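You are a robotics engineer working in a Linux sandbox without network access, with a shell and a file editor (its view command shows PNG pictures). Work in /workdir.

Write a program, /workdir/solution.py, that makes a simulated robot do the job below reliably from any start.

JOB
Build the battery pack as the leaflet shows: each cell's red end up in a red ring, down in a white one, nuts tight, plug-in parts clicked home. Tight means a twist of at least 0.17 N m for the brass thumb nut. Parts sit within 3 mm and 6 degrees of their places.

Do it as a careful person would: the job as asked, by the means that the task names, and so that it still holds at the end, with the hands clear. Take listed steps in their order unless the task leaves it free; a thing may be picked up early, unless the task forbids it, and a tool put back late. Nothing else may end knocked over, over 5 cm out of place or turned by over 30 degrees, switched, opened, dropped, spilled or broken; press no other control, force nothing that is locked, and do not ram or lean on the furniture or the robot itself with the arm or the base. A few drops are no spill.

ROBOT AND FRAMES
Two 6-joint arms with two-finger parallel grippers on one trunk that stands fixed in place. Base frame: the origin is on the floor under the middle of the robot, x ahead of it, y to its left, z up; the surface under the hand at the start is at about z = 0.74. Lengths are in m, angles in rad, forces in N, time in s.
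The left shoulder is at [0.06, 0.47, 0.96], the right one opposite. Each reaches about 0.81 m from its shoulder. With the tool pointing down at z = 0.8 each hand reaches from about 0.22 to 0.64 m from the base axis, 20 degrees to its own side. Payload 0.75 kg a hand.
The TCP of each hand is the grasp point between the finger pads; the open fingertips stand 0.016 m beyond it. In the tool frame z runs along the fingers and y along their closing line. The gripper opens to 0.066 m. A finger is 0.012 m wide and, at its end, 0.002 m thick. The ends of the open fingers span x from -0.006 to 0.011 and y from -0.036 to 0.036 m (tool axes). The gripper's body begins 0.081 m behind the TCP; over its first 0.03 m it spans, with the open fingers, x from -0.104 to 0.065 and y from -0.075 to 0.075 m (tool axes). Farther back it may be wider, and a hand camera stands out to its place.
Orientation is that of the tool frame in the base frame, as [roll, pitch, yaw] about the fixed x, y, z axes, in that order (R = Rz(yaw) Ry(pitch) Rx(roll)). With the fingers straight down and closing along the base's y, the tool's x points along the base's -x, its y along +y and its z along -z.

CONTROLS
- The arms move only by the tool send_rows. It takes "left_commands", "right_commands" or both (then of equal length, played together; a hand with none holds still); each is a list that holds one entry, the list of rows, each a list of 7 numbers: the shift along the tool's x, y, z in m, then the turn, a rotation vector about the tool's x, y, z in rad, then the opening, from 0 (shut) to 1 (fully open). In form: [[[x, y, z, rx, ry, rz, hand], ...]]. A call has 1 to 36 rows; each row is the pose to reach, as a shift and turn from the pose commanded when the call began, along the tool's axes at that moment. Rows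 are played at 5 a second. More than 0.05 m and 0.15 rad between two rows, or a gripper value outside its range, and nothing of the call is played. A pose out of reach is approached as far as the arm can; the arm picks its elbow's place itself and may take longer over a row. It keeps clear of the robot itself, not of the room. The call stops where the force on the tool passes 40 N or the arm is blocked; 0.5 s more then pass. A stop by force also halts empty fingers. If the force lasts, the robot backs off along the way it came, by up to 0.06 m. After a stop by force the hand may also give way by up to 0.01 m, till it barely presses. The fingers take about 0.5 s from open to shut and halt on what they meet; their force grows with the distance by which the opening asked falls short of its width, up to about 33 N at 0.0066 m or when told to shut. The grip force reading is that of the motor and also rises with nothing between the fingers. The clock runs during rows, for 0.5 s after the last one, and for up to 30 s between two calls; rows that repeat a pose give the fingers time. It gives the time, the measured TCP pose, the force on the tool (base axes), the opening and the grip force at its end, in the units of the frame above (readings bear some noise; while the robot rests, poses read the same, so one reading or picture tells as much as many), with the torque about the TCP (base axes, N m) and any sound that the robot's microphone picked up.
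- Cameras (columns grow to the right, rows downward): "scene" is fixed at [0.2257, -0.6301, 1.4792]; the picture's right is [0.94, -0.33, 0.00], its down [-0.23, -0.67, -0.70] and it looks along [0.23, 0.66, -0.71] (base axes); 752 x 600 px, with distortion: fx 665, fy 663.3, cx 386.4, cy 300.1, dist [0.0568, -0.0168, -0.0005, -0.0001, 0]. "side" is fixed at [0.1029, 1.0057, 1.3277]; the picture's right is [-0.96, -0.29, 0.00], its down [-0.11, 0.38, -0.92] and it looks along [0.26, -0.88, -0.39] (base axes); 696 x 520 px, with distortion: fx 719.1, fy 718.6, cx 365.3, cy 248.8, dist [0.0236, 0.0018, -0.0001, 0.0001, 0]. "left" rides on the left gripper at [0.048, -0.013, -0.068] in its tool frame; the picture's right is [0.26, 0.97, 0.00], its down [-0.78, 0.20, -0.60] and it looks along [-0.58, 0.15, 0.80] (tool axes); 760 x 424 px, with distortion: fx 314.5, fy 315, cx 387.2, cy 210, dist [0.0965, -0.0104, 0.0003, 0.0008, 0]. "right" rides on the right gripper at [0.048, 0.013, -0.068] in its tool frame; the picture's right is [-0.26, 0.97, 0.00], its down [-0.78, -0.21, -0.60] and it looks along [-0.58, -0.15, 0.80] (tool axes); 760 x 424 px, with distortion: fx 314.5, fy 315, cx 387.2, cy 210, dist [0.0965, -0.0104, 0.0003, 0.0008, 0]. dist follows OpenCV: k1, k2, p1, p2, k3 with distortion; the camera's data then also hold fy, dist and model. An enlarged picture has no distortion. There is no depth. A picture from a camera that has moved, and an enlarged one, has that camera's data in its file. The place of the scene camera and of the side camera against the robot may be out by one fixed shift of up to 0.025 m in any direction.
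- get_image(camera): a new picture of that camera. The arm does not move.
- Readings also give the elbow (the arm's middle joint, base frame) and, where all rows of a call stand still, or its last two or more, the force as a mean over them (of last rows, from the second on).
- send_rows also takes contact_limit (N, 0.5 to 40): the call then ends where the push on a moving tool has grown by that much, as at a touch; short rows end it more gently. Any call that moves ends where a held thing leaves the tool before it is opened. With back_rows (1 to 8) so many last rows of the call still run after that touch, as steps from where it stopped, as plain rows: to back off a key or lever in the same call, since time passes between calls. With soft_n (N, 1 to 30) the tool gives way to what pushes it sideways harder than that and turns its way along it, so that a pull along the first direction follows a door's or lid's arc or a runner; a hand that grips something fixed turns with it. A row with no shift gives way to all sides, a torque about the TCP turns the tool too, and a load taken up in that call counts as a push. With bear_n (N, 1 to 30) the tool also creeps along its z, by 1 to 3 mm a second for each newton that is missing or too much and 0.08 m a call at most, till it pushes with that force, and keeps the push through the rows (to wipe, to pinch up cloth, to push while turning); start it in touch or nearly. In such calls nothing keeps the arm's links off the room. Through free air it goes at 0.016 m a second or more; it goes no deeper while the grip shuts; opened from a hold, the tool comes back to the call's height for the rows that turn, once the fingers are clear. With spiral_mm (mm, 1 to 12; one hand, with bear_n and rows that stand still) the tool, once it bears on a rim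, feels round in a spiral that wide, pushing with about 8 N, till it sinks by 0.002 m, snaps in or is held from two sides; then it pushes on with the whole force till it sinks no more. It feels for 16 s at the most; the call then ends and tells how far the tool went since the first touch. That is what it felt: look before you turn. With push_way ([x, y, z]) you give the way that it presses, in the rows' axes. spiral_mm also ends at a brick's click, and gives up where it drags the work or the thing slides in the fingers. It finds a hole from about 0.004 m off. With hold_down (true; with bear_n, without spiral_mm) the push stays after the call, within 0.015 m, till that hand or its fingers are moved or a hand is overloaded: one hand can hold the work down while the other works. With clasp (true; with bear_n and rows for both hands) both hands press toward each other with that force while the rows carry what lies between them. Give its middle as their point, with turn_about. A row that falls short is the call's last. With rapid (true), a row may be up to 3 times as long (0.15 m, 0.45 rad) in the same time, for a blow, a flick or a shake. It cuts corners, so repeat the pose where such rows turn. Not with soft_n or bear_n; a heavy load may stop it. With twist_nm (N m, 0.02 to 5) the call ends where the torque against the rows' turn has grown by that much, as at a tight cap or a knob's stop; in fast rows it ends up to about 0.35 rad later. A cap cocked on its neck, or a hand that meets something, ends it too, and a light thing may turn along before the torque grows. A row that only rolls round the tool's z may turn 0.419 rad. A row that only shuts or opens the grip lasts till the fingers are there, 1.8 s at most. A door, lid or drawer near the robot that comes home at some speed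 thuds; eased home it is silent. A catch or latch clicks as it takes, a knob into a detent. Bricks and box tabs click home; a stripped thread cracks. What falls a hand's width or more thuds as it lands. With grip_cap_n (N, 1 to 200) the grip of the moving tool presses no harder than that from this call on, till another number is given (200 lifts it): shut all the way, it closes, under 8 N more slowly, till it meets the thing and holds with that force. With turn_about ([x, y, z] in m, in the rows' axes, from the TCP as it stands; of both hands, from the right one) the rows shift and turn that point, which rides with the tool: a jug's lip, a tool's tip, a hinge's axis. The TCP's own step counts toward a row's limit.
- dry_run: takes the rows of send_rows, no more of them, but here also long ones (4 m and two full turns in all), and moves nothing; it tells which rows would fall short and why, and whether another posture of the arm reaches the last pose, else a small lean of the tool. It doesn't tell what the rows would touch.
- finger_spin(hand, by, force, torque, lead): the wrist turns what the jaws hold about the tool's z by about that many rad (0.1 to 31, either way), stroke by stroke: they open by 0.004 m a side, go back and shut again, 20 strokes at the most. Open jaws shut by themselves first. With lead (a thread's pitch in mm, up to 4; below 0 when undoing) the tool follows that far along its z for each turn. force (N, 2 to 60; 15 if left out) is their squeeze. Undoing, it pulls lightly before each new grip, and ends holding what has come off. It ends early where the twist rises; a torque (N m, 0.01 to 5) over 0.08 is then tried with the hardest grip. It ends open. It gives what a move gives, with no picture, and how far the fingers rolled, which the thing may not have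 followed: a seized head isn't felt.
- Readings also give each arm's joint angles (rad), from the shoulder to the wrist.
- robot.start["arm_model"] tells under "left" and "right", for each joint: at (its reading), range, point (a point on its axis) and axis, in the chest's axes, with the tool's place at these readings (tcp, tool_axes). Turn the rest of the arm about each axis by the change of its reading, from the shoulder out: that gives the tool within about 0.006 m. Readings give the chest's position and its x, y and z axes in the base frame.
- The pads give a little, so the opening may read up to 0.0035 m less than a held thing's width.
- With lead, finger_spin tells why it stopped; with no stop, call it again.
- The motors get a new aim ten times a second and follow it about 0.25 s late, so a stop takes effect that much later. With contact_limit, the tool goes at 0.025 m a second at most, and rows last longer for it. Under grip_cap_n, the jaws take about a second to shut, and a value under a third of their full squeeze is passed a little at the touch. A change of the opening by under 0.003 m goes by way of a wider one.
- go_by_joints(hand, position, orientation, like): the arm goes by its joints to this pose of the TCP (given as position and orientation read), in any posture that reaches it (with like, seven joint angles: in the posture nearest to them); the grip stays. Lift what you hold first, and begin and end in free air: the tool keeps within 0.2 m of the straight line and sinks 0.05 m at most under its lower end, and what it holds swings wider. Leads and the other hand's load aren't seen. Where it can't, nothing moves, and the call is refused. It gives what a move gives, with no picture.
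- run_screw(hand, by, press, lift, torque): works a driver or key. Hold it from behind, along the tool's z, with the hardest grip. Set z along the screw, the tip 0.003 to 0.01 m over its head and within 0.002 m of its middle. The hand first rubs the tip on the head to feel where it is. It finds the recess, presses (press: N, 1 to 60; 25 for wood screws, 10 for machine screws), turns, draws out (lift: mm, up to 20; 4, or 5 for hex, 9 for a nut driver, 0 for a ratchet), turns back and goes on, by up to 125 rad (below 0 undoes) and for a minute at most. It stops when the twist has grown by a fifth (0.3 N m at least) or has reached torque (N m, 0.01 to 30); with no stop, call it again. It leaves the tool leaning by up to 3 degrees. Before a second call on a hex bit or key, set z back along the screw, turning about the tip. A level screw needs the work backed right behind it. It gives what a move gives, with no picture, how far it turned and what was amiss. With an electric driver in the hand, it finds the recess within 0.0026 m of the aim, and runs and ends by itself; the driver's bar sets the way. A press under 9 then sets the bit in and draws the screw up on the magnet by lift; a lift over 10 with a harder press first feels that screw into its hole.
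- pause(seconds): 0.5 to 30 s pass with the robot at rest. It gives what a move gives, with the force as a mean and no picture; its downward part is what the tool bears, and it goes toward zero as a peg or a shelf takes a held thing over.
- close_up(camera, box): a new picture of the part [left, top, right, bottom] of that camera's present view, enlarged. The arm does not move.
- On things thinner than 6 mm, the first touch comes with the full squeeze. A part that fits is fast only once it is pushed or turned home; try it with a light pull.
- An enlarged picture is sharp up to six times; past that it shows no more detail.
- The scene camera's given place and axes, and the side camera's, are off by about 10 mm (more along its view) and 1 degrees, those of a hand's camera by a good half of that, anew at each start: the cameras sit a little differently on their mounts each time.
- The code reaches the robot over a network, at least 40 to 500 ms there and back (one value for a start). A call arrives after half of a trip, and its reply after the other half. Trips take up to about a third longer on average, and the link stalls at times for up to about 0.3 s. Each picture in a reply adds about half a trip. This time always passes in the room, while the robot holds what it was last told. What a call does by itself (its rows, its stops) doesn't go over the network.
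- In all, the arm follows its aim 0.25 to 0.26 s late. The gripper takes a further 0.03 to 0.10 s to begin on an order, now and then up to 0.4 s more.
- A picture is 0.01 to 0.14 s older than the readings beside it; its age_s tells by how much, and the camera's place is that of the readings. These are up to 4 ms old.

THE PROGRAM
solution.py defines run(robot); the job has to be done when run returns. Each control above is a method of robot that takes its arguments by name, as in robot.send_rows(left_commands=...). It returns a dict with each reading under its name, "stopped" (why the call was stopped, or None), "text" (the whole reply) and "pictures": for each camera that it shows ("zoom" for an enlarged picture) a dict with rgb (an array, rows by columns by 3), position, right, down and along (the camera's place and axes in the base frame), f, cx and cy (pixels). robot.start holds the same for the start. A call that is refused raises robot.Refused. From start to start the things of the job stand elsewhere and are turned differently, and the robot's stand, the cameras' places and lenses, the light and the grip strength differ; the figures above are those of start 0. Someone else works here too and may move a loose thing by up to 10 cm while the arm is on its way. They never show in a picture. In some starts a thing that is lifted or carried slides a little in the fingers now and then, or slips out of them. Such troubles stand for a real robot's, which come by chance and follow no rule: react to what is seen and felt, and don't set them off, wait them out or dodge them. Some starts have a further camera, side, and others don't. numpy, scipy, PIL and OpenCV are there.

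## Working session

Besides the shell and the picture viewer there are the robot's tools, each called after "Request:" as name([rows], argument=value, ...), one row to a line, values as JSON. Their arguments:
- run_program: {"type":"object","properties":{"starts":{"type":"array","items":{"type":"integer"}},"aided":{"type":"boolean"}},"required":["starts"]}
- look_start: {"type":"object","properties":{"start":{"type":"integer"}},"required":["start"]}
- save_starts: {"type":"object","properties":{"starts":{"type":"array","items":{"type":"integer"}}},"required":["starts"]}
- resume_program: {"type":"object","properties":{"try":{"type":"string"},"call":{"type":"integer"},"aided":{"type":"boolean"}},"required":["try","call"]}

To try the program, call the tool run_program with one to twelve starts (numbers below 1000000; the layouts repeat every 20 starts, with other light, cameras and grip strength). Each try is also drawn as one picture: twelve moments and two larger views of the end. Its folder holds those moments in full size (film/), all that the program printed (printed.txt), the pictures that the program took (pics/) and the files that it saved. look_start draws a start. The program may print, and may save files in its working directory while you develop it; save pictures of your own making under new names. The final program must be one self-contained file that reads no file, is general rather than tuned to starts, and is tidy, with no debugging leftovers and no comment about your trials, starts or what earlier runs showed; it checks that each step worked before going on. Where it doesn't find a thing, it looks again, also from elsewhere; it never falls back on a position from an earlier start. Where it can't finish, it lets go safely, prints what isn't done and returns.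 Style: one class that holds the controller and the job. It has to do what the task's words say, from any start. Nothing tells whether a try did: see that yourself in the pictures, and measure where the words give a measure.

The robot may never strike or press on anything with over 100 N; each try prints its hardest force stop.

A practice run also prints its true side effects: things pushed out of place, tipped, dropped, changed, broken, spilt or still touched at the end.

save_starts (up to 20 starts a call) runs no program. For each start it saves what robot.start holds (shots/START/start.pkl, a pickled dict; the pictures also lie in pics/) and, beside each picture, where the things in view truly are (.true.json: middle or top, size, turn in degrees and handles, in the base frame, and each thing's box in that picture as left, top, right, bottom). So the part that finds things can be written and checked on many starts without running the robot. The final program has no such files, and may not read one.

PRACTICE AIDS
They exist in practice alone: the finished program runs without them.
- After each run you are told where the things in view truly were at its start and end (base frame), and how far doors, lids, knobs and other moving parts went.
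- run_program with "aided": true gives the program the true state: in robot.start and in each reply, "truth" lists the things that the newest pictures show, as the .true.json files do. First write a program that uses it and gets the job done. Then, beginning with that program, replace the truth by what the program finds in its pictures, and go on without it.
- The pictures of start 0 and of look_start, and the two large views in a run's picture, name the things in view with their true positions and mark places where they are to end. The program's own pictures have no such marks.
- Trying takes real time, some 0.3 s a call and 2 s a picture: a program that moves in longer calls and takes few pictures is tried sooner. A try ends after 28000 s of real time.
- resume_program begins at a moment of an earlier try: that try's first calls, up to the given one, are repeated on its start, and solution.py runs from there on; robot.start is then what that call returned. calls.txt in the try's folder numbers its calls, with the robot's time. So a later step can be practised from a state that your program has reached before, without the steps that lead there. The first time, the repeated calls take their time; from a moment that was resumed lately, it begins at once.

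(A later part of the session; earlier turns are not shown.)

```bash
cd /workdir; wc -l src/*; cat src/p5_find.py
```

```text
    88 src/p1_geom.py
   178 src/p2_models.py
   261 src/p3_vision.py
   100 src/p4_arm.py
   213 src/p5_find.py
   441 src/p6_control.py
   355 src/p7_work.py
   130 src/p8_fasten.py
    99 src/p9_job.py
  1865 total
# ---------------------------------------------------------------------------- finding things

BLACK = OPPONENT @ COLOURS["black"]


def finger_edges(view, pose, width, sides=(1, -1)):
    """The fingers' outlines as a view should show them, for a hand at this pose."""
    points, ways, insides = [], [], []
    for side in sides:
        for *corners, number in FINGER_EDGES:
            start, end, inside = place(pose, on_finger(corners, side, width))
            points.append(start + np.outer(np.arange(1, number + 1) / (number + 1), end - start))
            ways.append(np.tile(unit(end - start), (number, 1)))
            insides.append(np.tile(inside, (number, 1)))
    points, ways, insides = (np.concatenate(listed) for listed in (points, ways, insides))
    pixels = project(view, points)
    normals = unit(project(view, points + 1e-4 * ways) - pixels)[:, ::-1] * (1, -1)
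    normals *= np.sign(((pixels - project(view, insides)) * normals).sum(1))[:, None]
    return chosen(Record(points=points, pixels=pixels, normals=normals, outward=np.zeros(len(points)),
                         change=np.tile([90.0, 10, 10], (len(points), 1)), inner=np.tile(BLACK, (len(points), 1)),
                         light=np.zeros(len(points))),
                  in_sight(view, pixels))


def fit_fingers(view, width):
    """Where a view posed in the hand's frame shows the hand, and the share of the fingers' edges met."""
    slopes, rates, shifts, tips = slope_field(view, 2, 30, BLACK), [], [], np.zeros(3)
    for side in (1, -1):
        edges = finger_edges(view, np.eye(4), width, [side])
        edges = chosen(edges, edges.points[:, 2] > -21 * MM)
        for way, shift in zip(np.eye(2), best_shift(edges, 30, slopes, 2, BLACK)[0]):
            rates.append(pixel_rates(view, edges.points, np.tile(way, (len(edges.points), 1)), tips)[:, :3])
            shifts.append(np.full(len(edges.points), shift))
    pose = frame(np.linalg.lstsq(np.concatenate(rates), np.concatenate(shifts), rcond=None)[0])
    belief = np.linalg.inv(leeway(6, 0.4))
    for reach in (16, 12, 8, 6, 4, 3, 2, 2):
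        edges = finger_edges(view, pose, width)
        shift, plain = find_edges(view, edges, reach)
        rates, weights = pixel_rates(view, edges.points, edges.normals, pose[:3, 3]), plain
        for _ in range(6):
            step = np.linalg.solve(rates.T @ (rates * weights[:, None]) + belief,
                                   rates.T @ (weights * shift) - belief @ steps(pose, tips))
            weights = plain / (1 + (3 * (rates @ step - shift) / reach) ** 2)
        pose = motion(step, pose[:3, 3]) @ pose
    return pose, (weights > 0.4).mean()


def hide_fingers(view, pose, width, sides):
    """Mark as unusable what these fingers of a hand at this pose cover."""
    margin = max(1, int(view.focal[0] / 60))
    for points in (FINGER, KNUCKLE):
        for side in sides:
            pixels = project(view, place(pose, on_finger(points, side, width)))
            outline = cv2.convexHull(np.clip(pixels, -3e4, 3e4).astype(np.int32))
            cv2.fillConvexPoly(view.usable, outline, 0)
            cv2.polylines(view.usable, [outline], True, 0, margin)


def colours_at(view, points):
    """The colours that the view shows at those of the points that it covers."""
    pixels = project(view, points)
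    pixels = pixels[in_sight(view, pixels)]
    return sample(view.rgb, pixels[None])[0].astype(float) if len(pixels) else np.zeros((0, 3))


def circle(diameter, x, y, z):
    flat = rim(disc(diameter, x, y), 1.5 * MM)[0]
    return np.c_[flat, np.full(len(flat), z * MM)]


def redness(colours):
    return (colours[:, 0] - colours[:, 1]) / np.maximum(colours[:, 0] + colours[:, 1], 1)


def red_end(view, cell):
    """Which end of a cell (1 or -1 along its z) is red, by the end that faces the camera; 0 if that is unclear."""
    facing = unit(view.pose[:3, 3] - cell.pose[:3, 3]) @ cell.pose[:3, 2]
    colours = colours_at(view, place(cell.pose, circle(10, 0, 0, 32 * np.sign(facing))))
    if abs(facing) < 0.45 or len(colours) < 10:
        return 0
    red = np.median(redness(colours))
    return int(np.sign(facing)) * (1 if red > 0.33 else -1 if -0.1 < red < 0.22 else 0)


def greenness(view):
    """For each pixel: 1 where it is green, -1 where it is not, 0 where a finger may hide what is there."""
    red, green, blue = cv2.split(cv2.GaussianBlur(view.rgb.astype(np.float32), (0, 0), 0.8))
    votes = (((green - np.maximum(red, blue)) / (green + 10) - 0.18) / 0.12).clip(-1, 1)
    return votes * (view.usable > 0) * ((votes > 0) | (red + green + blue > 130))


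def covered(view, votes, points):
    """The sum of the votes within the points' outline, in square millimetres at their distance."""
    outline = cv2.convexHull(np.float32(project(view, points).clip(0, np.array(votes.shape[::-1]) - 1)))[:, 0]
    low, high = outline.min(0).astype(int), outline.max(0).astype(int) + 2
    patch = votes[low[1]:high[1], low[0]:high[0]]
    inside = cv2.fillConvexPoly(np.zeros(patch.shape, np.uint8), np.int32(16 * (outline - low) + 0.5), 1, shift=4)
    return patch[inside > 0].sum() * (length(points.mean(0) - view.pose[:3, 3]) / view.focal[0] / MM) ** 2


def pin_contrast(view, pose):
    """How plainly the view shows the two sides of a probe's pin, which mirrors the colours round it."""
    axis = place(pose, np.outer(np.arange(3, 23) * MM, EZ))
    across = unit(np.cross(pose[:3, 2], axis - view.pose[:3, 3]))
    pixels = project(view, axis[:, None] + MM * np.array([-3, -2, 2, 3])[:, None] * across[:, None])
    colours, seen = sample(view.colour, pixels), in_sight(view, pixels.reshape(-1, 2)).reshape(-1, 4).all(1)
    return (np.sqrt(length(colours[:, ::2] - colours[:, 1::2]).clip(0, 25)).sum(1) * seen).mean()


def fit_probe(views, hand, grip):
    """How a probe sits in a hand, by its green outline in the views and its pin in the first; None if unseen."""
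    head, votes = np.r_[circle(12.4, 0, 0, 24.2), circle(12.4, 0, 0, 41.8)], [greenness(view) for view in views]

    def moved(change):
        return motion(change[[0, 0, 1, 2, 2, 2]] * (MM, 0, MM, 0, 3 * DEG, 0), -PAD * EZ) @ grip

    def cost(change):
        pose = hand @ moved(change)
        green = sum(covered(view, own, place(pose, head)) for view, own in zip(views, votes))
        return LAM * min(abs(change[2]), CAP) - green - WPIN * pin_contrast(views[0], pose)

    def refined(change):
        for step in (1, 1, 0.5, 0.5, 0.25, 0.25):
            change = min(change + step * (np.array(list(np.ndindex(3, 3, 3))) - 1), key=cost)
        return change

    slides = [(x, z) for x in range(-6, 7, 3) for z in range(-6, 7, 3)]
    starts = {swing: min((np.array([*slide, swing]) for slide in slides), key=cost) for swing in range(-24, 25, 2)}
    best = min(map(refined, [starts[0]] + sorted(starts.values(), key=cost)[:4]), key=cost)
    return (moved(best),cost(best)) if cost(best) < -100 else (grip,0)


def from_above(view, height):
    """The view redrawn at a pixel a millimetre on a level, its usable part and the place of its corner."""
    size = 700
    corner = on_level(view, view.centre * (1, 0.6), height) - size / 2 * MM * (EX + EY)
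    points = corner + MM * np.dstack([*np.meshgrid(np.arange(size), np.arange(size)), np.zeros((size, size))])
    pixels = project(view, points)
    usable = in_sight(view, pixels.reshape(-1, 2)).reshape(size, size)
    return sample(view.rgb, np.clip(pixels, -1e4, 1e4)), usable & (length(points - view.pose[:3, 3]) < 0.6), corner


def holder_guess(view, level):
    """The pose, but for a half turn, at which the view is most like the holder's eight rings."""
    rgb, usable, corner = from_above(view, level + RING_LEVEL * MM)
    light, radius = np.log(rgb[..., 0].astype(np.float32) + 10), np.hypot(*np.mgrid[-17:18, -17:18])
    bands = [np.float32((radius >= low) & (radius < high)) for low, high in ((5, 9), (10.3, 12.7), (13.7, 16))]
    inner, ring, outer = (cv2.filter2D(light, -1, band / band.sum()) for band in bands)
    rings = cv2.dilate(np.clip(np.minimum(ring - inner, ring - outer), 0, 0.4) * usable, np.ones((3, 3)))
    rings, best = np.pad(rings, 50), (0, None)
    for yaw in np.arange(0, 180, 3) * DEG:
        corners = np.round(50 + np.array(POCKETS) @ turn(yaw * EZ)[:2, :2].T).astype(int)
        votes = sum(rings[y:y + len(light), x:x + len(light)] for x, y in corners)
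        y, x = np.unravel_index(votes.argmax(), votes.shape)
        if votes.max() > best[0]:
            best = votes.max(), upright(corner + MM * np.array([x, y, -RING_LEVEL]), yaw)
    return best[1]


def read_holder(view, pose):
    """The holder as the view shows it at this pose: turned as its yellow plug tells, with its rings' colours."""
    def yellowness(trial):
        colours = colours_at(view, place(trial, circle(6, -62, -40, 18)))
        return np.median((colours[:, 1] - colours[:, 2]) / (colours[:, 1] + colours[:, 2] + 1)) if len(colours) else 0

    pose = max(pose, pose @ upright(0, np.pi), key=yellowness)
    rings = [colours_at(view, place(pose, circle(23, *pocket, RING_LEVEL))) for pocket in POCKETS]
    if yellowness(pose) < 0.25 or min(len(colours) for colours in rings) < 15:
        return None
    paints = ["red" if np.median(redness(colours)) > 0.22 else "white" for colours in rings]
    return Record(kind="holder", pose=pose, paints=paints, model=holder_model(paints))


# What gives a part away: hues (degrees), least saturation and brightness, the patch's height above the
# mat and its sides (mm).
LOOKS = {
    "cell": ((160, 196), 0.42, 60, 10, (65, 18)),
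    "grid": (None, 0, 135, 18, (164, 59)),
    "plate": ((8, 28), 0.6, 90, 3, (52, 44)),
    "cover": ((210, 235), 0.5, 50, 18, (164, 59)),
    "nut": ((36, 58), 0.63, 80, 8, (26, 24)),
    "board": ((345, 370), 0.55, 60, 13, (45, 30)),
    "fuse": ((197, 220), 0.55, 80, 18, (19, 9)),
    "probe": ((105, 155), 0.4, 50, 38, (20, 13)),
}


def sightings(view, kind, level, mat):
    """Rough poses of the patches that have this kind of part's colour and size and lie on the mat."""
    hues, least_saturation, least_value, height, sides = LOOKS[kind]
    rgb, usable, corner = from_above(view, level + height * MM)
    rgb = cv2.GaussianBlur(rgb, (0, 0), 0.8) * np.float32(np.divide(COLOURS["mat"], mat))
    hue, saturation, value = cv2.split(cv2.cvtColor(rgb, cv2.COLOR_RGB2HSV))
    on_mat = (np.abs(hue - 34) < 9) & (np.abs(saturation - 0.45) < 0.14)
    match = saturation < 0.25 if hues is None else (hue - hues[0]) % 360 < hues[1] - hues[0]
    match = np.uint8(match & (saturation > least_saturation) & (value > least_value) & usable)
    match = cv2.morphologyEx(match, cv2.MORPH_OPEN, np.ones((2, 2)))
    match = cv2.morphologyEx(match, cv2.MORPH_CLOSE, np.ones((7, 7)))
    poses, border = [], cv2.dilate(np.uint8(~usable), np.ones((5, 5)), borderValue=1)
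    for outline in cv2.findContours(match, cv2.RETR_EXTERNAL, cv2.CHAIN_APPROX_SIMPLE)[0]:
        middle, size, angle = cv2.minAreaRect(outline)
        if not all(0.65 * side - 2 < seen < 1.25 * side + 9 for seen, side in zip(sorted(size)[::-1], sides)):
            continue
        cut_off = border[outline[:, 0, 1], outline[:, 0, 0]].any()
        if cut_off and (max(size) < 0.96 * sides[0] or min(size) < 0.85 * sides[1]):
            continue
        around = np.zeros_like(match)
        cv2.polylines(around, [np.int32(cv2.boxPoints((middle, np.add(size, 24), angle)))], True, 1, 5)
        if on_mat[(around > 0) & usable].sum() > 0.3 * usable[around > 0].sum():
            yaw = (angle + 90 * (size[1] > size[0]) + 90 * (kind == "plate")) * DEG
            pose = upright(corner + MM * np.r_[middle, REST[kind] - height], yaw)
            poses.append(pose @ LYING if kind == "cell" else pose)
    return poses
```

```bash
cd /workdir; cat src/p7_work.py
```

```text
    # ------------------------------------------------------------------------ choosing grips

    def merit(self, arm, pose, width, part, strained=False):
        """How well a hand fits round a part at this pose: over 0 where it can be, 1 where it has room to spare."""
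        freedom = (self.ease_at(arm, pose, raised(pose, RISE)) - (0.025 if strained else 0.1)) / 0.3
        return freedom if freedom < 0 else min(freedom, self.room(pose, hand_points(width), part) / (2 * MM), 1)

    def best_goal(self, arm, part, grip, width, targets, turning=False):
        """The merit and the pose of the hand that best sets a part, so gripped, on one of the targets.

        With turning, the hand must be able to give the part a clockwise stroke from there."""
        goals = [target @ inverse(grip) for target in targets]
        merits = [self.merit(arm, goal, width + 2 * RELEASE, part) - 0.05 * abs(self.angles_for(arm, goal)[5])
                  for goal in goals]
        if turning:
            merits = np.min([np.roll(merits, k) for k in range(round(STROKE / (ALL_ROUND.step * DEG)) + 1)], axis=0)
        return max(merits), goals[np.argmax(merits)]

    def best_hold(self, part, targets, turning=False, strained=False):
        """The arm and the grip that best take a part from where it is to one of the targets.

        Strained, the arm may pick it up at the very edge of its reach."""
        best = Record(merit=-np.inf)
        for tilt in np.arange(0, 55 if strained else 49, 3) * DEG:
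            for arm in self.arms:
                options = []
                for width, middle, yaw, drawback in HOLDS[part.kind]:
                    if 1 - drawback - 0.6 * tilt < best.merit:
                        continue
                    hand = pointing(middle, yaw, tilt) @ frame(PAD * EZ)
                    grip = inverse(hand) @ (LYING if part.kind == "cell" else np.eye(4))
                    hand = part.pose @ inverse(grip)
                    cost = drawback + 0.6 * tilt + 0.05 * abs(self.angles_for(arm, hand)[5])
                    merit = self.merit(arm, hand, min(width + 2 * APPROACH, SPAN), part, strained)
                    if merit > 0:
                        options.append(Record(merit=merit - cost, cost=cost, arm=arm, grip=grip, width=width))
                options.sort(key=lambda option: -option.merit)
                for option in options[:len(HOLDS[part.kind]) // len(targets) + 3]:
                    if option.merit > best.merit:
                        merit = self.best_goal(arm, part, option.grip, option.width, targets, turning)[0]
                        option.merit = min(option.merit, merit - option.cost)
                        best = option if merit > 0 and option.merit > best.merit else best
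        return best

    def hold_for(self, part, seat):
        """How to pick a part up for a seat. A cell goes into the left hand, its lower end ahead, to be passed on."""
        if part.kind != "cell":
            return self.best_hold(part, self.targets(seat), part.kind == "nut")
        hand = pointing(part.pose[:3, 3] - PAD * EZ, bearing(-seat.local[2, 2] * part.pose[:3, 2]), 0)
        width = HOLDS["cell"][0][0]
        merit = self.merit(self.left, hand, width + 2 * APPROACH, part)
        return Record(merit=merit if merit > 0 else -np.inf, arm=self.left, grip=inverse(hand) @ part.pose, width=width)

    # ------------------------------------------------------------------------ picking up

    def locate(self, arm, part):
        """Fit a loose part in an enlarged picture."""
        view = self.look(arm, corners(part))
        for spread, least in ((leeway((4, 4, 1.5), (0.7, 0.7, 8)), 0.5), (leeway((4, 4, 3), (5, 5, 8)), 0.6)):
            if self.fit(view, [part], spread, (20 * MM, 5 * DEG * EZ), least=least).good:
                return view
        self.forget(part, "is not where it was")

    def squeeze(self, arm, part, width, grip):
        """Shut the fingers on the part; the pads square it up but for what lies in their plane."""
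        self.rest(arm, 0)
        self.note("gripped", part.kind, arm.width / MM)
        if not width - 4 * MM < arm.width < width + 2.5 * MM:
            raise RuntimeError(f"the fingers missed the {part.kind}")
        miss = steps(inverse(arm.pose) @ part.pose @ inverse(grip), -PAD * EZ) * (1, 0, 1, 0, 1, 0)
        arm.held, arm.held_width, arm.grip = part, arm.width, motion(miss, -PAD * EZ) @ grip

    def pick(self, part, hold, set_down=None):
        arm = hold.arm
        arm.set_down = set_down
        self.note("hold", part.kind, arm.side, hold.merit, hold.width / MM, np.arccos(min(1, abs((part.pose @ inverse(hold.grip))[2, 2]))) / DEG, inverse(hold.grip)[:3, 3] / MM)
        arm.opening = min(hold.width + 2 * APPROACH, SPAN)
        self.travel(arm, raised(part.pose @ inverse(hold.grip), 40 * MM))
        self.locate(arm, part)
        if self.close_in(arm, part.pose @ inverse(hold.grip), 6 * MM) > 4 * MM:
            raise RuntimeError(f"the fingers did not get round the {part.kind}")
        self.squeeze(arm, part, hold.width, hold.grip)
        self.rise(arm)

    def let_go(self, arm, room):
        """Open the fingers by some room a side, and farther if they have caught a wider stretch of the part."""
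        arm.held = None
        self.rest(arm, arm.held_width + 1.5 * MM + 2 * room)
        if arm.width > arm.opening + 1.5 * MM:
            self.note("CAUGHT", arm.width / MM, arm.opening / MM)
            self.rest(arm, arm.width + 3 * MM + 2 * room)

    def check_grip(self, arm, view, shifts=(2, 1, 2), turns=(1.5, 5, 1.5)):
        """Measure in the view how the held part sits in the fingers, where it may have slid and swung."""
        part, axes, pads = arm.held, arm.pose[:3, :3], place(arm.pose, -PAD * EZ)
        for slide, swing, least in ((1, 1, 0.45), (3, 3, 0.35), (3, 6, 0.5)):
            spread = leeway(np.multiply(shifts, (slide, 1, slide)), np.multiply(turns, (1, swing, 1)), axes)
            if self.fit(view, [part], spread, (slide * 5 * MM, swing * 6 * DEG * axes[:, 1]), pads, least).good:
                arm.grip = inverse(arm.pose) @ part.pose
                self.note("grip", arm.grip[:3, 3] / MM, arm.grip[:3, 2] / DEG)
                return
        if part.kind not in SLIM:
            raise RuntimeError(f"the {part.kind} is not seen in the fingers")

    def put_down(self, arm):
        """Lay the held part on the mat, in one of the poses that it was picked up for."""
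        part = arm.held
        goal = self.best_goal(arm, part, arm.grip, arm.held_width, arm.set_down)[1]
        target = goal @ arm.grip
        self.travel(arm, raised(goal, 35 * MM))
        self.check_grip(arm, self.look(arm, corners(part)))
        self.close_in(arm, raised(target @ inverse(arm.grip), -2 * MM), 4 * MM)
        self.let_go(arm, APPROACH)
        self.rise(arm)

    def relay(self, part, seat):
        """Move a part to a free place between the arms, from which it can be taken to its seat."""
        home = part.pose
        height = self.level + MM * (REST[part.kind] if part.kind not in STANDS else 0)
        stands_round = len(FITTINGS[part.kind].turns) > 2 and part.kind != "cell"
        for x, y in RELAY_SPOTS:
            targets = []
            for yaw in np.arange(0, 360, 360 if stands_round else 45) * DEG:
                part.pose = upright((x, y, height), yaw) @ (LYING if part.kind == "cell" else np.eye(4))
                if clearance(corners(part), self.bodies(part)) > 15 * MM:
                    targets.append((self.hold_for(part, seat).merit, part.pose))
            best = max([merit for merit, _ in targets], default=-np.inf)
            targets = [pose for merit, pose in targets if merit > best - 0.3]
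            part.pose = home
            if targets and stands_round:
                targets = [targets[0] @ upright(0, yaw) for yaw in FITTINGS[part.kind].turns]
            hold = self.best_hold(part, targets, strained=True) if targets else None
            if hold and hold.merit > -np.inf:
                self.pick(part, hold, targets)
                self.put_down(hold.arm)
                return
        raise RuntimeError(f"the {part.kind} is out of reach")

    def take(self, seat):
        """Pick up a part for the seat."""
        if not self.loose(seat.kind):
            raise RuntimeError(f"a {seat.kind} is missing")
        part = min(self.loose(seat.kind), key=lambda part: length(part.pose[:3, 3] - (*RELAY_SPOTS[0], self.level)))
        if seat.kind == "cell":
            self.read_cell(part)
        hold = self.hold_for(part, seat)
        if hold.merit == -np.inf:
            self.relay(part, seat)
            hold = self.hold_for(part, seat)
        if hold.merit == -np.inf:
            raise RuntimeError(f"there is no way to grip the {part.kind}")
        self.pick(part, hold)

    def fetch(self, seat):
        """Get a part for the seat into a hand that can set it in, going on from what the hands hold."""
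        for arm in self.arms:
            if arm.held and arm.set_down:
                self.put_down(arm)
        if not any(arm.held for arm in self.arms):
            self.take(seat)
        if seat.kind == "cell" and self.left.held:
            self.hand_over(seat)
        return self.left if self.left.held else self.right

    # ------------------------------------------------------------------------ cells

    def read_cell(self, cell):
        """Look at one end of a lying cell and turn its frame so that z runs to the red end."""
        for arm in self.arms:
            ahead = self.outward(arm, cell.pose[:3, 3])
            yaw = min((bearing(way * cell.pose[:3, 2]) for way in (1, -1)), key=lambda yaw: abs(wrapped(yaw - ahead)))
            for tilt in (20, 30):
                if self.face(arm, cell.pose[:3, 3], [yaw, yaw + 0.4, yaw - 0.4], 0.17, tilt * DEG):
                    end = red_end(self.locate(arm, cell), cell)
                    self.note("red end", end * cell.pose[:3, 2])
                    if end:
                        cell.pose = cell.pose @ frame(axes=np.diag([1, end, end]))
                        return
        raise RuntimeError("the cell's red end was not made out")

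    def hand_over(self, seat):
        """Pass the cell from the left hand to the right one, which takes it by its upper end."""
        giver, taker, cell, up = self.left, self.right, self.left.held, seat.local[2, 2]

        def worth(tilt):
            grip = inverse(frame(axes=seat.local[:3, :3]) @ cell_hold(tilt))
            return self.best_goal(taker, cell, grip, giver.held_width, self.targets(seat))[0] - 0.6 * tilt

        def hold():
            axis = up * cell.pose[:3, 2]
            across = unit(np.cross(EZ, -axis))
            return frame(cell.pose[:3, 3], np.c_[np.cross(across, axis), across, axis]) @ cell_hold(tilt)

        tilt = max(np.arange(5, 31, 5) * DEG, key=worth)
        self.note("tilt", tilt / DEG)
        self.travel(giver, pointing([0.385, 0, self.level + 0.11], -94 * DEG, 54 * DEG) @ upright(0, np.pi))
        self.rest(giver)
        taker.opening, taker.set_down = 34 * MM, None
        self.travel(taker, hold() @ frame(-45 * MM * EZ), alone=False)
        view = self.look(taker, corners(cell))
        for swing, least in ((0, 0.5), (15, 0.3)):
            doubt = (10 * MM, swing * DEG * giver.pose[:3, 1])
            if self.fit(view, [cell], leeway(5, 3 + swing / 2), doubt, least=least).good:
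                break
        else:
            raise RuntimeError("the cell is not seen in the left hand")
        self.note("red end", red_end(view, cell), up)
        giver.grip, goal = inverse(giver.pose) @ cell.pose, hold()
        self.close_in(taker, goal, 9 * MM, back=-goal[:3, 2])
        self.squeeze(taker, cell, HOLDS["cell"][0][0], inverse(goal) @ cell.pose)
        self.let_go(giver, 8 * MM)
        self.glide(giver, giver.pose @ frame(-45 * MM * EZ))

    # ------------------------------------------------------------------------ setting in

    def list_seats(self):
        """All seats in the leaflet's order, the cells' from the farthest to the nearest."""
        seats = [Record(kind="cell", part=None, height=0, local=frame(MM * np.r_[pocket, 42.8], np.diag([1, up, up])))
                 for pocket, up in zip(POCKETS, np.where(np.array(self.holder.paints) == "red", 1, -1))]
        seats.sort(key=lambda seat: -length(self.targets(seat)[0][:3, 3] - self.right.chain.shoulder))
        return seats + [Record(kind=kind, part=None, height=0, tight=False, local=frame(MM * np.array(spot)))
                        for kind, spot in SEATS]

    def loose(self, kind):
        return [part for part in self.parts if part.kind == kind and part.seat is None]

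    def pack(self, *but):
        return [body for body in self.bodies(*but) if body is self.holder or getattr(body, "seat", None)]

    def base(self, kind):
        """What carries a part of this kind."""
        return next(body for body in self.pack() if body.kind == FITTINGS[kind].base)

    def targets(self, seat):
        """The poses in which a part may sit in the seat."""
        return [self.base(seat.kind).pose @ seat.local @ upright(0, yaw) for yaw in FITTINGS[seat.kind].turns]

    def nearest_target(self, seat, part):
        target = min(self.targets(seat), key=lambda pose: length(offset(pose, part.pose)[3:]))
        is_round = len(FITTINGS[part.kind].turns) > 2
        return target @ upright(0, is_round * turn_vector(inverse(target) @ part.pose)[2])

    def sight_seat(self, view, seat, part, needed=True):
        """Follow the pack to where the view shows it on the mat; gives the part's seated pose as seen."""
        pack, base, pivot = self.pack(part), self.base(part.kind), self.targets(seat)[0][:3, 3]
        whole = align(view, pack, self.bodies(*pack), pivot, leeway(1.5, 0.3), (4 * MM, 0 * EZ))
        self.note("pack", view.name, whole.share, round(whole.count), steps(whole.change, pivot) / U6, np.sqrt(np.diag(whole.spread)) / U6)
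        if whole.share < 0.34 or whole.count < 25:
            if needed:
                raise RuntimeError("the pack is not where it was")
            return self.nearest_target(seat, part)
        slide = motion(steps(whole.change, pivot) * (1, 1, 0, 0, 0, 1), pivot)
        for body in pack:
            body.pose = slide @ body.pose
        change = whole.change @ inverse(slide)
        own = align(view, shifted([base], change), self.bodies(base), pivot, leeway((0.5, 0.5, 0.3), (0.1, 0.1, 0.3)))
        self.note("base", view.name, own.share, round(own.count), steps(own.change, pivot) / U6, np.sqrt(np.diag(own.spread)) / U6)
        if own.share > 0.4 and own.count > 15:
            change = own.change @ change
        return change @ self.nearest_target(seat, part)

    def look_at_seat(self, arm, seat, part):
        target = self.nearest_target(seat, part)
        around = target[:3, 3] + 28 * MM * np.array([EX, -EX, EY, -EY]) - (part.kind == "cell") * 11 * MM * EZ
        around = corners(self.holder) if part.kind in WIDE else around
        return self.look(arm, np.r_[corners(part), place(target, part.model.corners), around], 5 * MM)

    def side_view(self, arm, seat):
        """The other hand's view of the held part along the fingers' closing line, posed in the seat's frame."""
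        other, point = self.other(arm), (self.targets(seat)[0][:3, 3] + arm.pose[:3, 3]) / 2
        ahead = self.outward(other, point)
        swing = wrapped(2 * (bearing(arm.pose[:3, 1]) - ahead)) / 2
        other.opening = SPAN
        if not self.face(other, point, [ahead + share * swing for share in (0.65, 0.3, 0)], 0.3, 30 * DEG, alone=False):
            raise RuntimeError(f"the {other.side} camera cannot get to see the {seat.kind}")
        view = self.look_at_seat(other, seat, arm.held)
        view.pose = inverse(self.sight_seat(view, seat, arm.held)) @ view.pose
        return view

    def line_up(self, arm, seat, needed=True):
        """Look at the held part and the pack; gives the hand's pose that seats the part.

        The other hand's camera helps where the fingers hide a slim part, or a wide part hides the pack."""
        if seat.kind in WIDE:
            view, seated = self.side_view(arm, seat), self.nearest_target(seat, arm.held)
            view.pose = seated @ view.pose
            self.check_grip(arm, view, (2, 2, 2), (0.7, 3, 0.7))
        elif seat.kind in SLIM:
            view = self.side_view(arm, seat)
            seated = self.sight_seat(self.look_at_seat(arm, seat, arm.held), seat, arm.held, needed)
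            view.pose = seated @ view.pose
            self.check_grip(arm, view, (2, 0.1, 2), (0.1, 1.5, 0.1))
        else:
            view = self.look_at_seat(arm, seat, arm.held)
            self.check_grip(arm, view)
            seated = self.sight_seat(view, seat, arm.held, needed)
        return seated @ inverse(arm.grip)

    def insert(self, arm, seat):
        """Set the held part into its seat; where it catches, draw back and try a little aside."""
        part, fitting = arm.held, FITTINGS[seat.kind]
        height = 80 * MM if seat.kind == "cell" else fitting.entry + 25 * MM
        bring_home = self.start_nut if seat.kind == "nut" else self.plug_in if fitting.base == "cover" else self.lower
        for aside in RETRIES:
            goal = self.best_goal(arm, part, arm.grip, arm.held_width, self.targets(seat), seat.kind == "nut")[1]
            self.travel(arm, raised(goal, height))
            goal = self.line_up(arm, seat, seat.kind != "cell")
            points = place(arm.grip, fitting.points * (1, 1, seat.local[2, 2]))
            self.close_in(arm, raised(goal, fitting.entry + 12 * MM), 10 * MM, points)
            goal = self.line_up(arm, seat)
            if length(offset(arm.pose, goal)[3:]) > 4 * DEG:
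                self.note("SWUNG", offset(arm.pose, goal) / U6)
                continue
            if bring_home(arm, seat, frame(MM * np.r_[aside, 0]) @ goal, points):
                return
            self.rest(arm)
            self.rise(arm, goal[2, 3] + fitting.entry + 20 * MM - arm.pose[2, 3])
        raise RuntimeError(f"the {part.kind} does not go in")

    def lower(self, arm, seat, aim, points):
        """Let a part slide down into its seat; tells whether it got there. A cell may go the last bit alone."""
        mouth = raised(aim, FITTINGS[seat.kind].entry)
        self.close_in(arm, mouth, 2.5 * MM, points)
        self.note("entry")
        entered = self.close_in(arm, raised(mouth, -4 * MM), 2.5 * MM, points, patience=3) < 1.5 * MM
        enough = (12 if seat.kind == "cell" else 4) * MM
        return entered and self.close_in(arm, raised(aim, -2 * MM), 3 * MM, points, most=6 * MM) < enough

    def inspect(self, arm, seat, part):
        """Find a part on its seat, from where the hand is or else from elsewhere; tells whether it sits right."""
        point = self.targets(seat)[0][:3, 3]
        for swing in (None, 0, 0.6, -0.6):
            if swing is not None and not self.face(arm, point, [self.outward(arm, point) + swing], 0.2):
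                continue
            part.pose = raised(self.nearest_target(seat, part), seat.height)
            view = self.look(arm, corners(part), 20 * MM)
            part.pose = seated = raised(self.sight_seat(view, seat, part, False), seat.height)
            wide = swing is not None
            if self.fit(view, [part], leeway(1.5 + 3 * wide, 1.5 + 3 * wide), ((4 + 8 * wide) * MM, 0 * EZ)).good:
                right = length(offset(seated, part.pose)[:3]) < 2.5 * MM
                if right or wide:
                    return right
        self.forget(part, "is not seen in its seat")

    def leave(self, arm, seat):
        """Let go of a seated part and rise; one that only lies there is looked at, and gripped again if it is askew."""
        part = arm.held
        self.let_go(arm, RELEASE)
        self.rise(arm)
        if seat.kind in WIDE:
            self.travel(arm, frame(MM * np.array([-70, 0, 20])) @ arm.pose)
        if seat.kind not in FASTENED and not self.inspect(arm, seat, part):
            self.pick(part, Record(arm=arm, grip=arm.grip, width=arm.held_width + 1 * MM, merit=0))
            raise RuntimeError(f"the {part.kind} did not sit right")
        part.pose, part.seat, seat.part = raised(self.nearest_target(seat, part), seat.height), seat, part
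```

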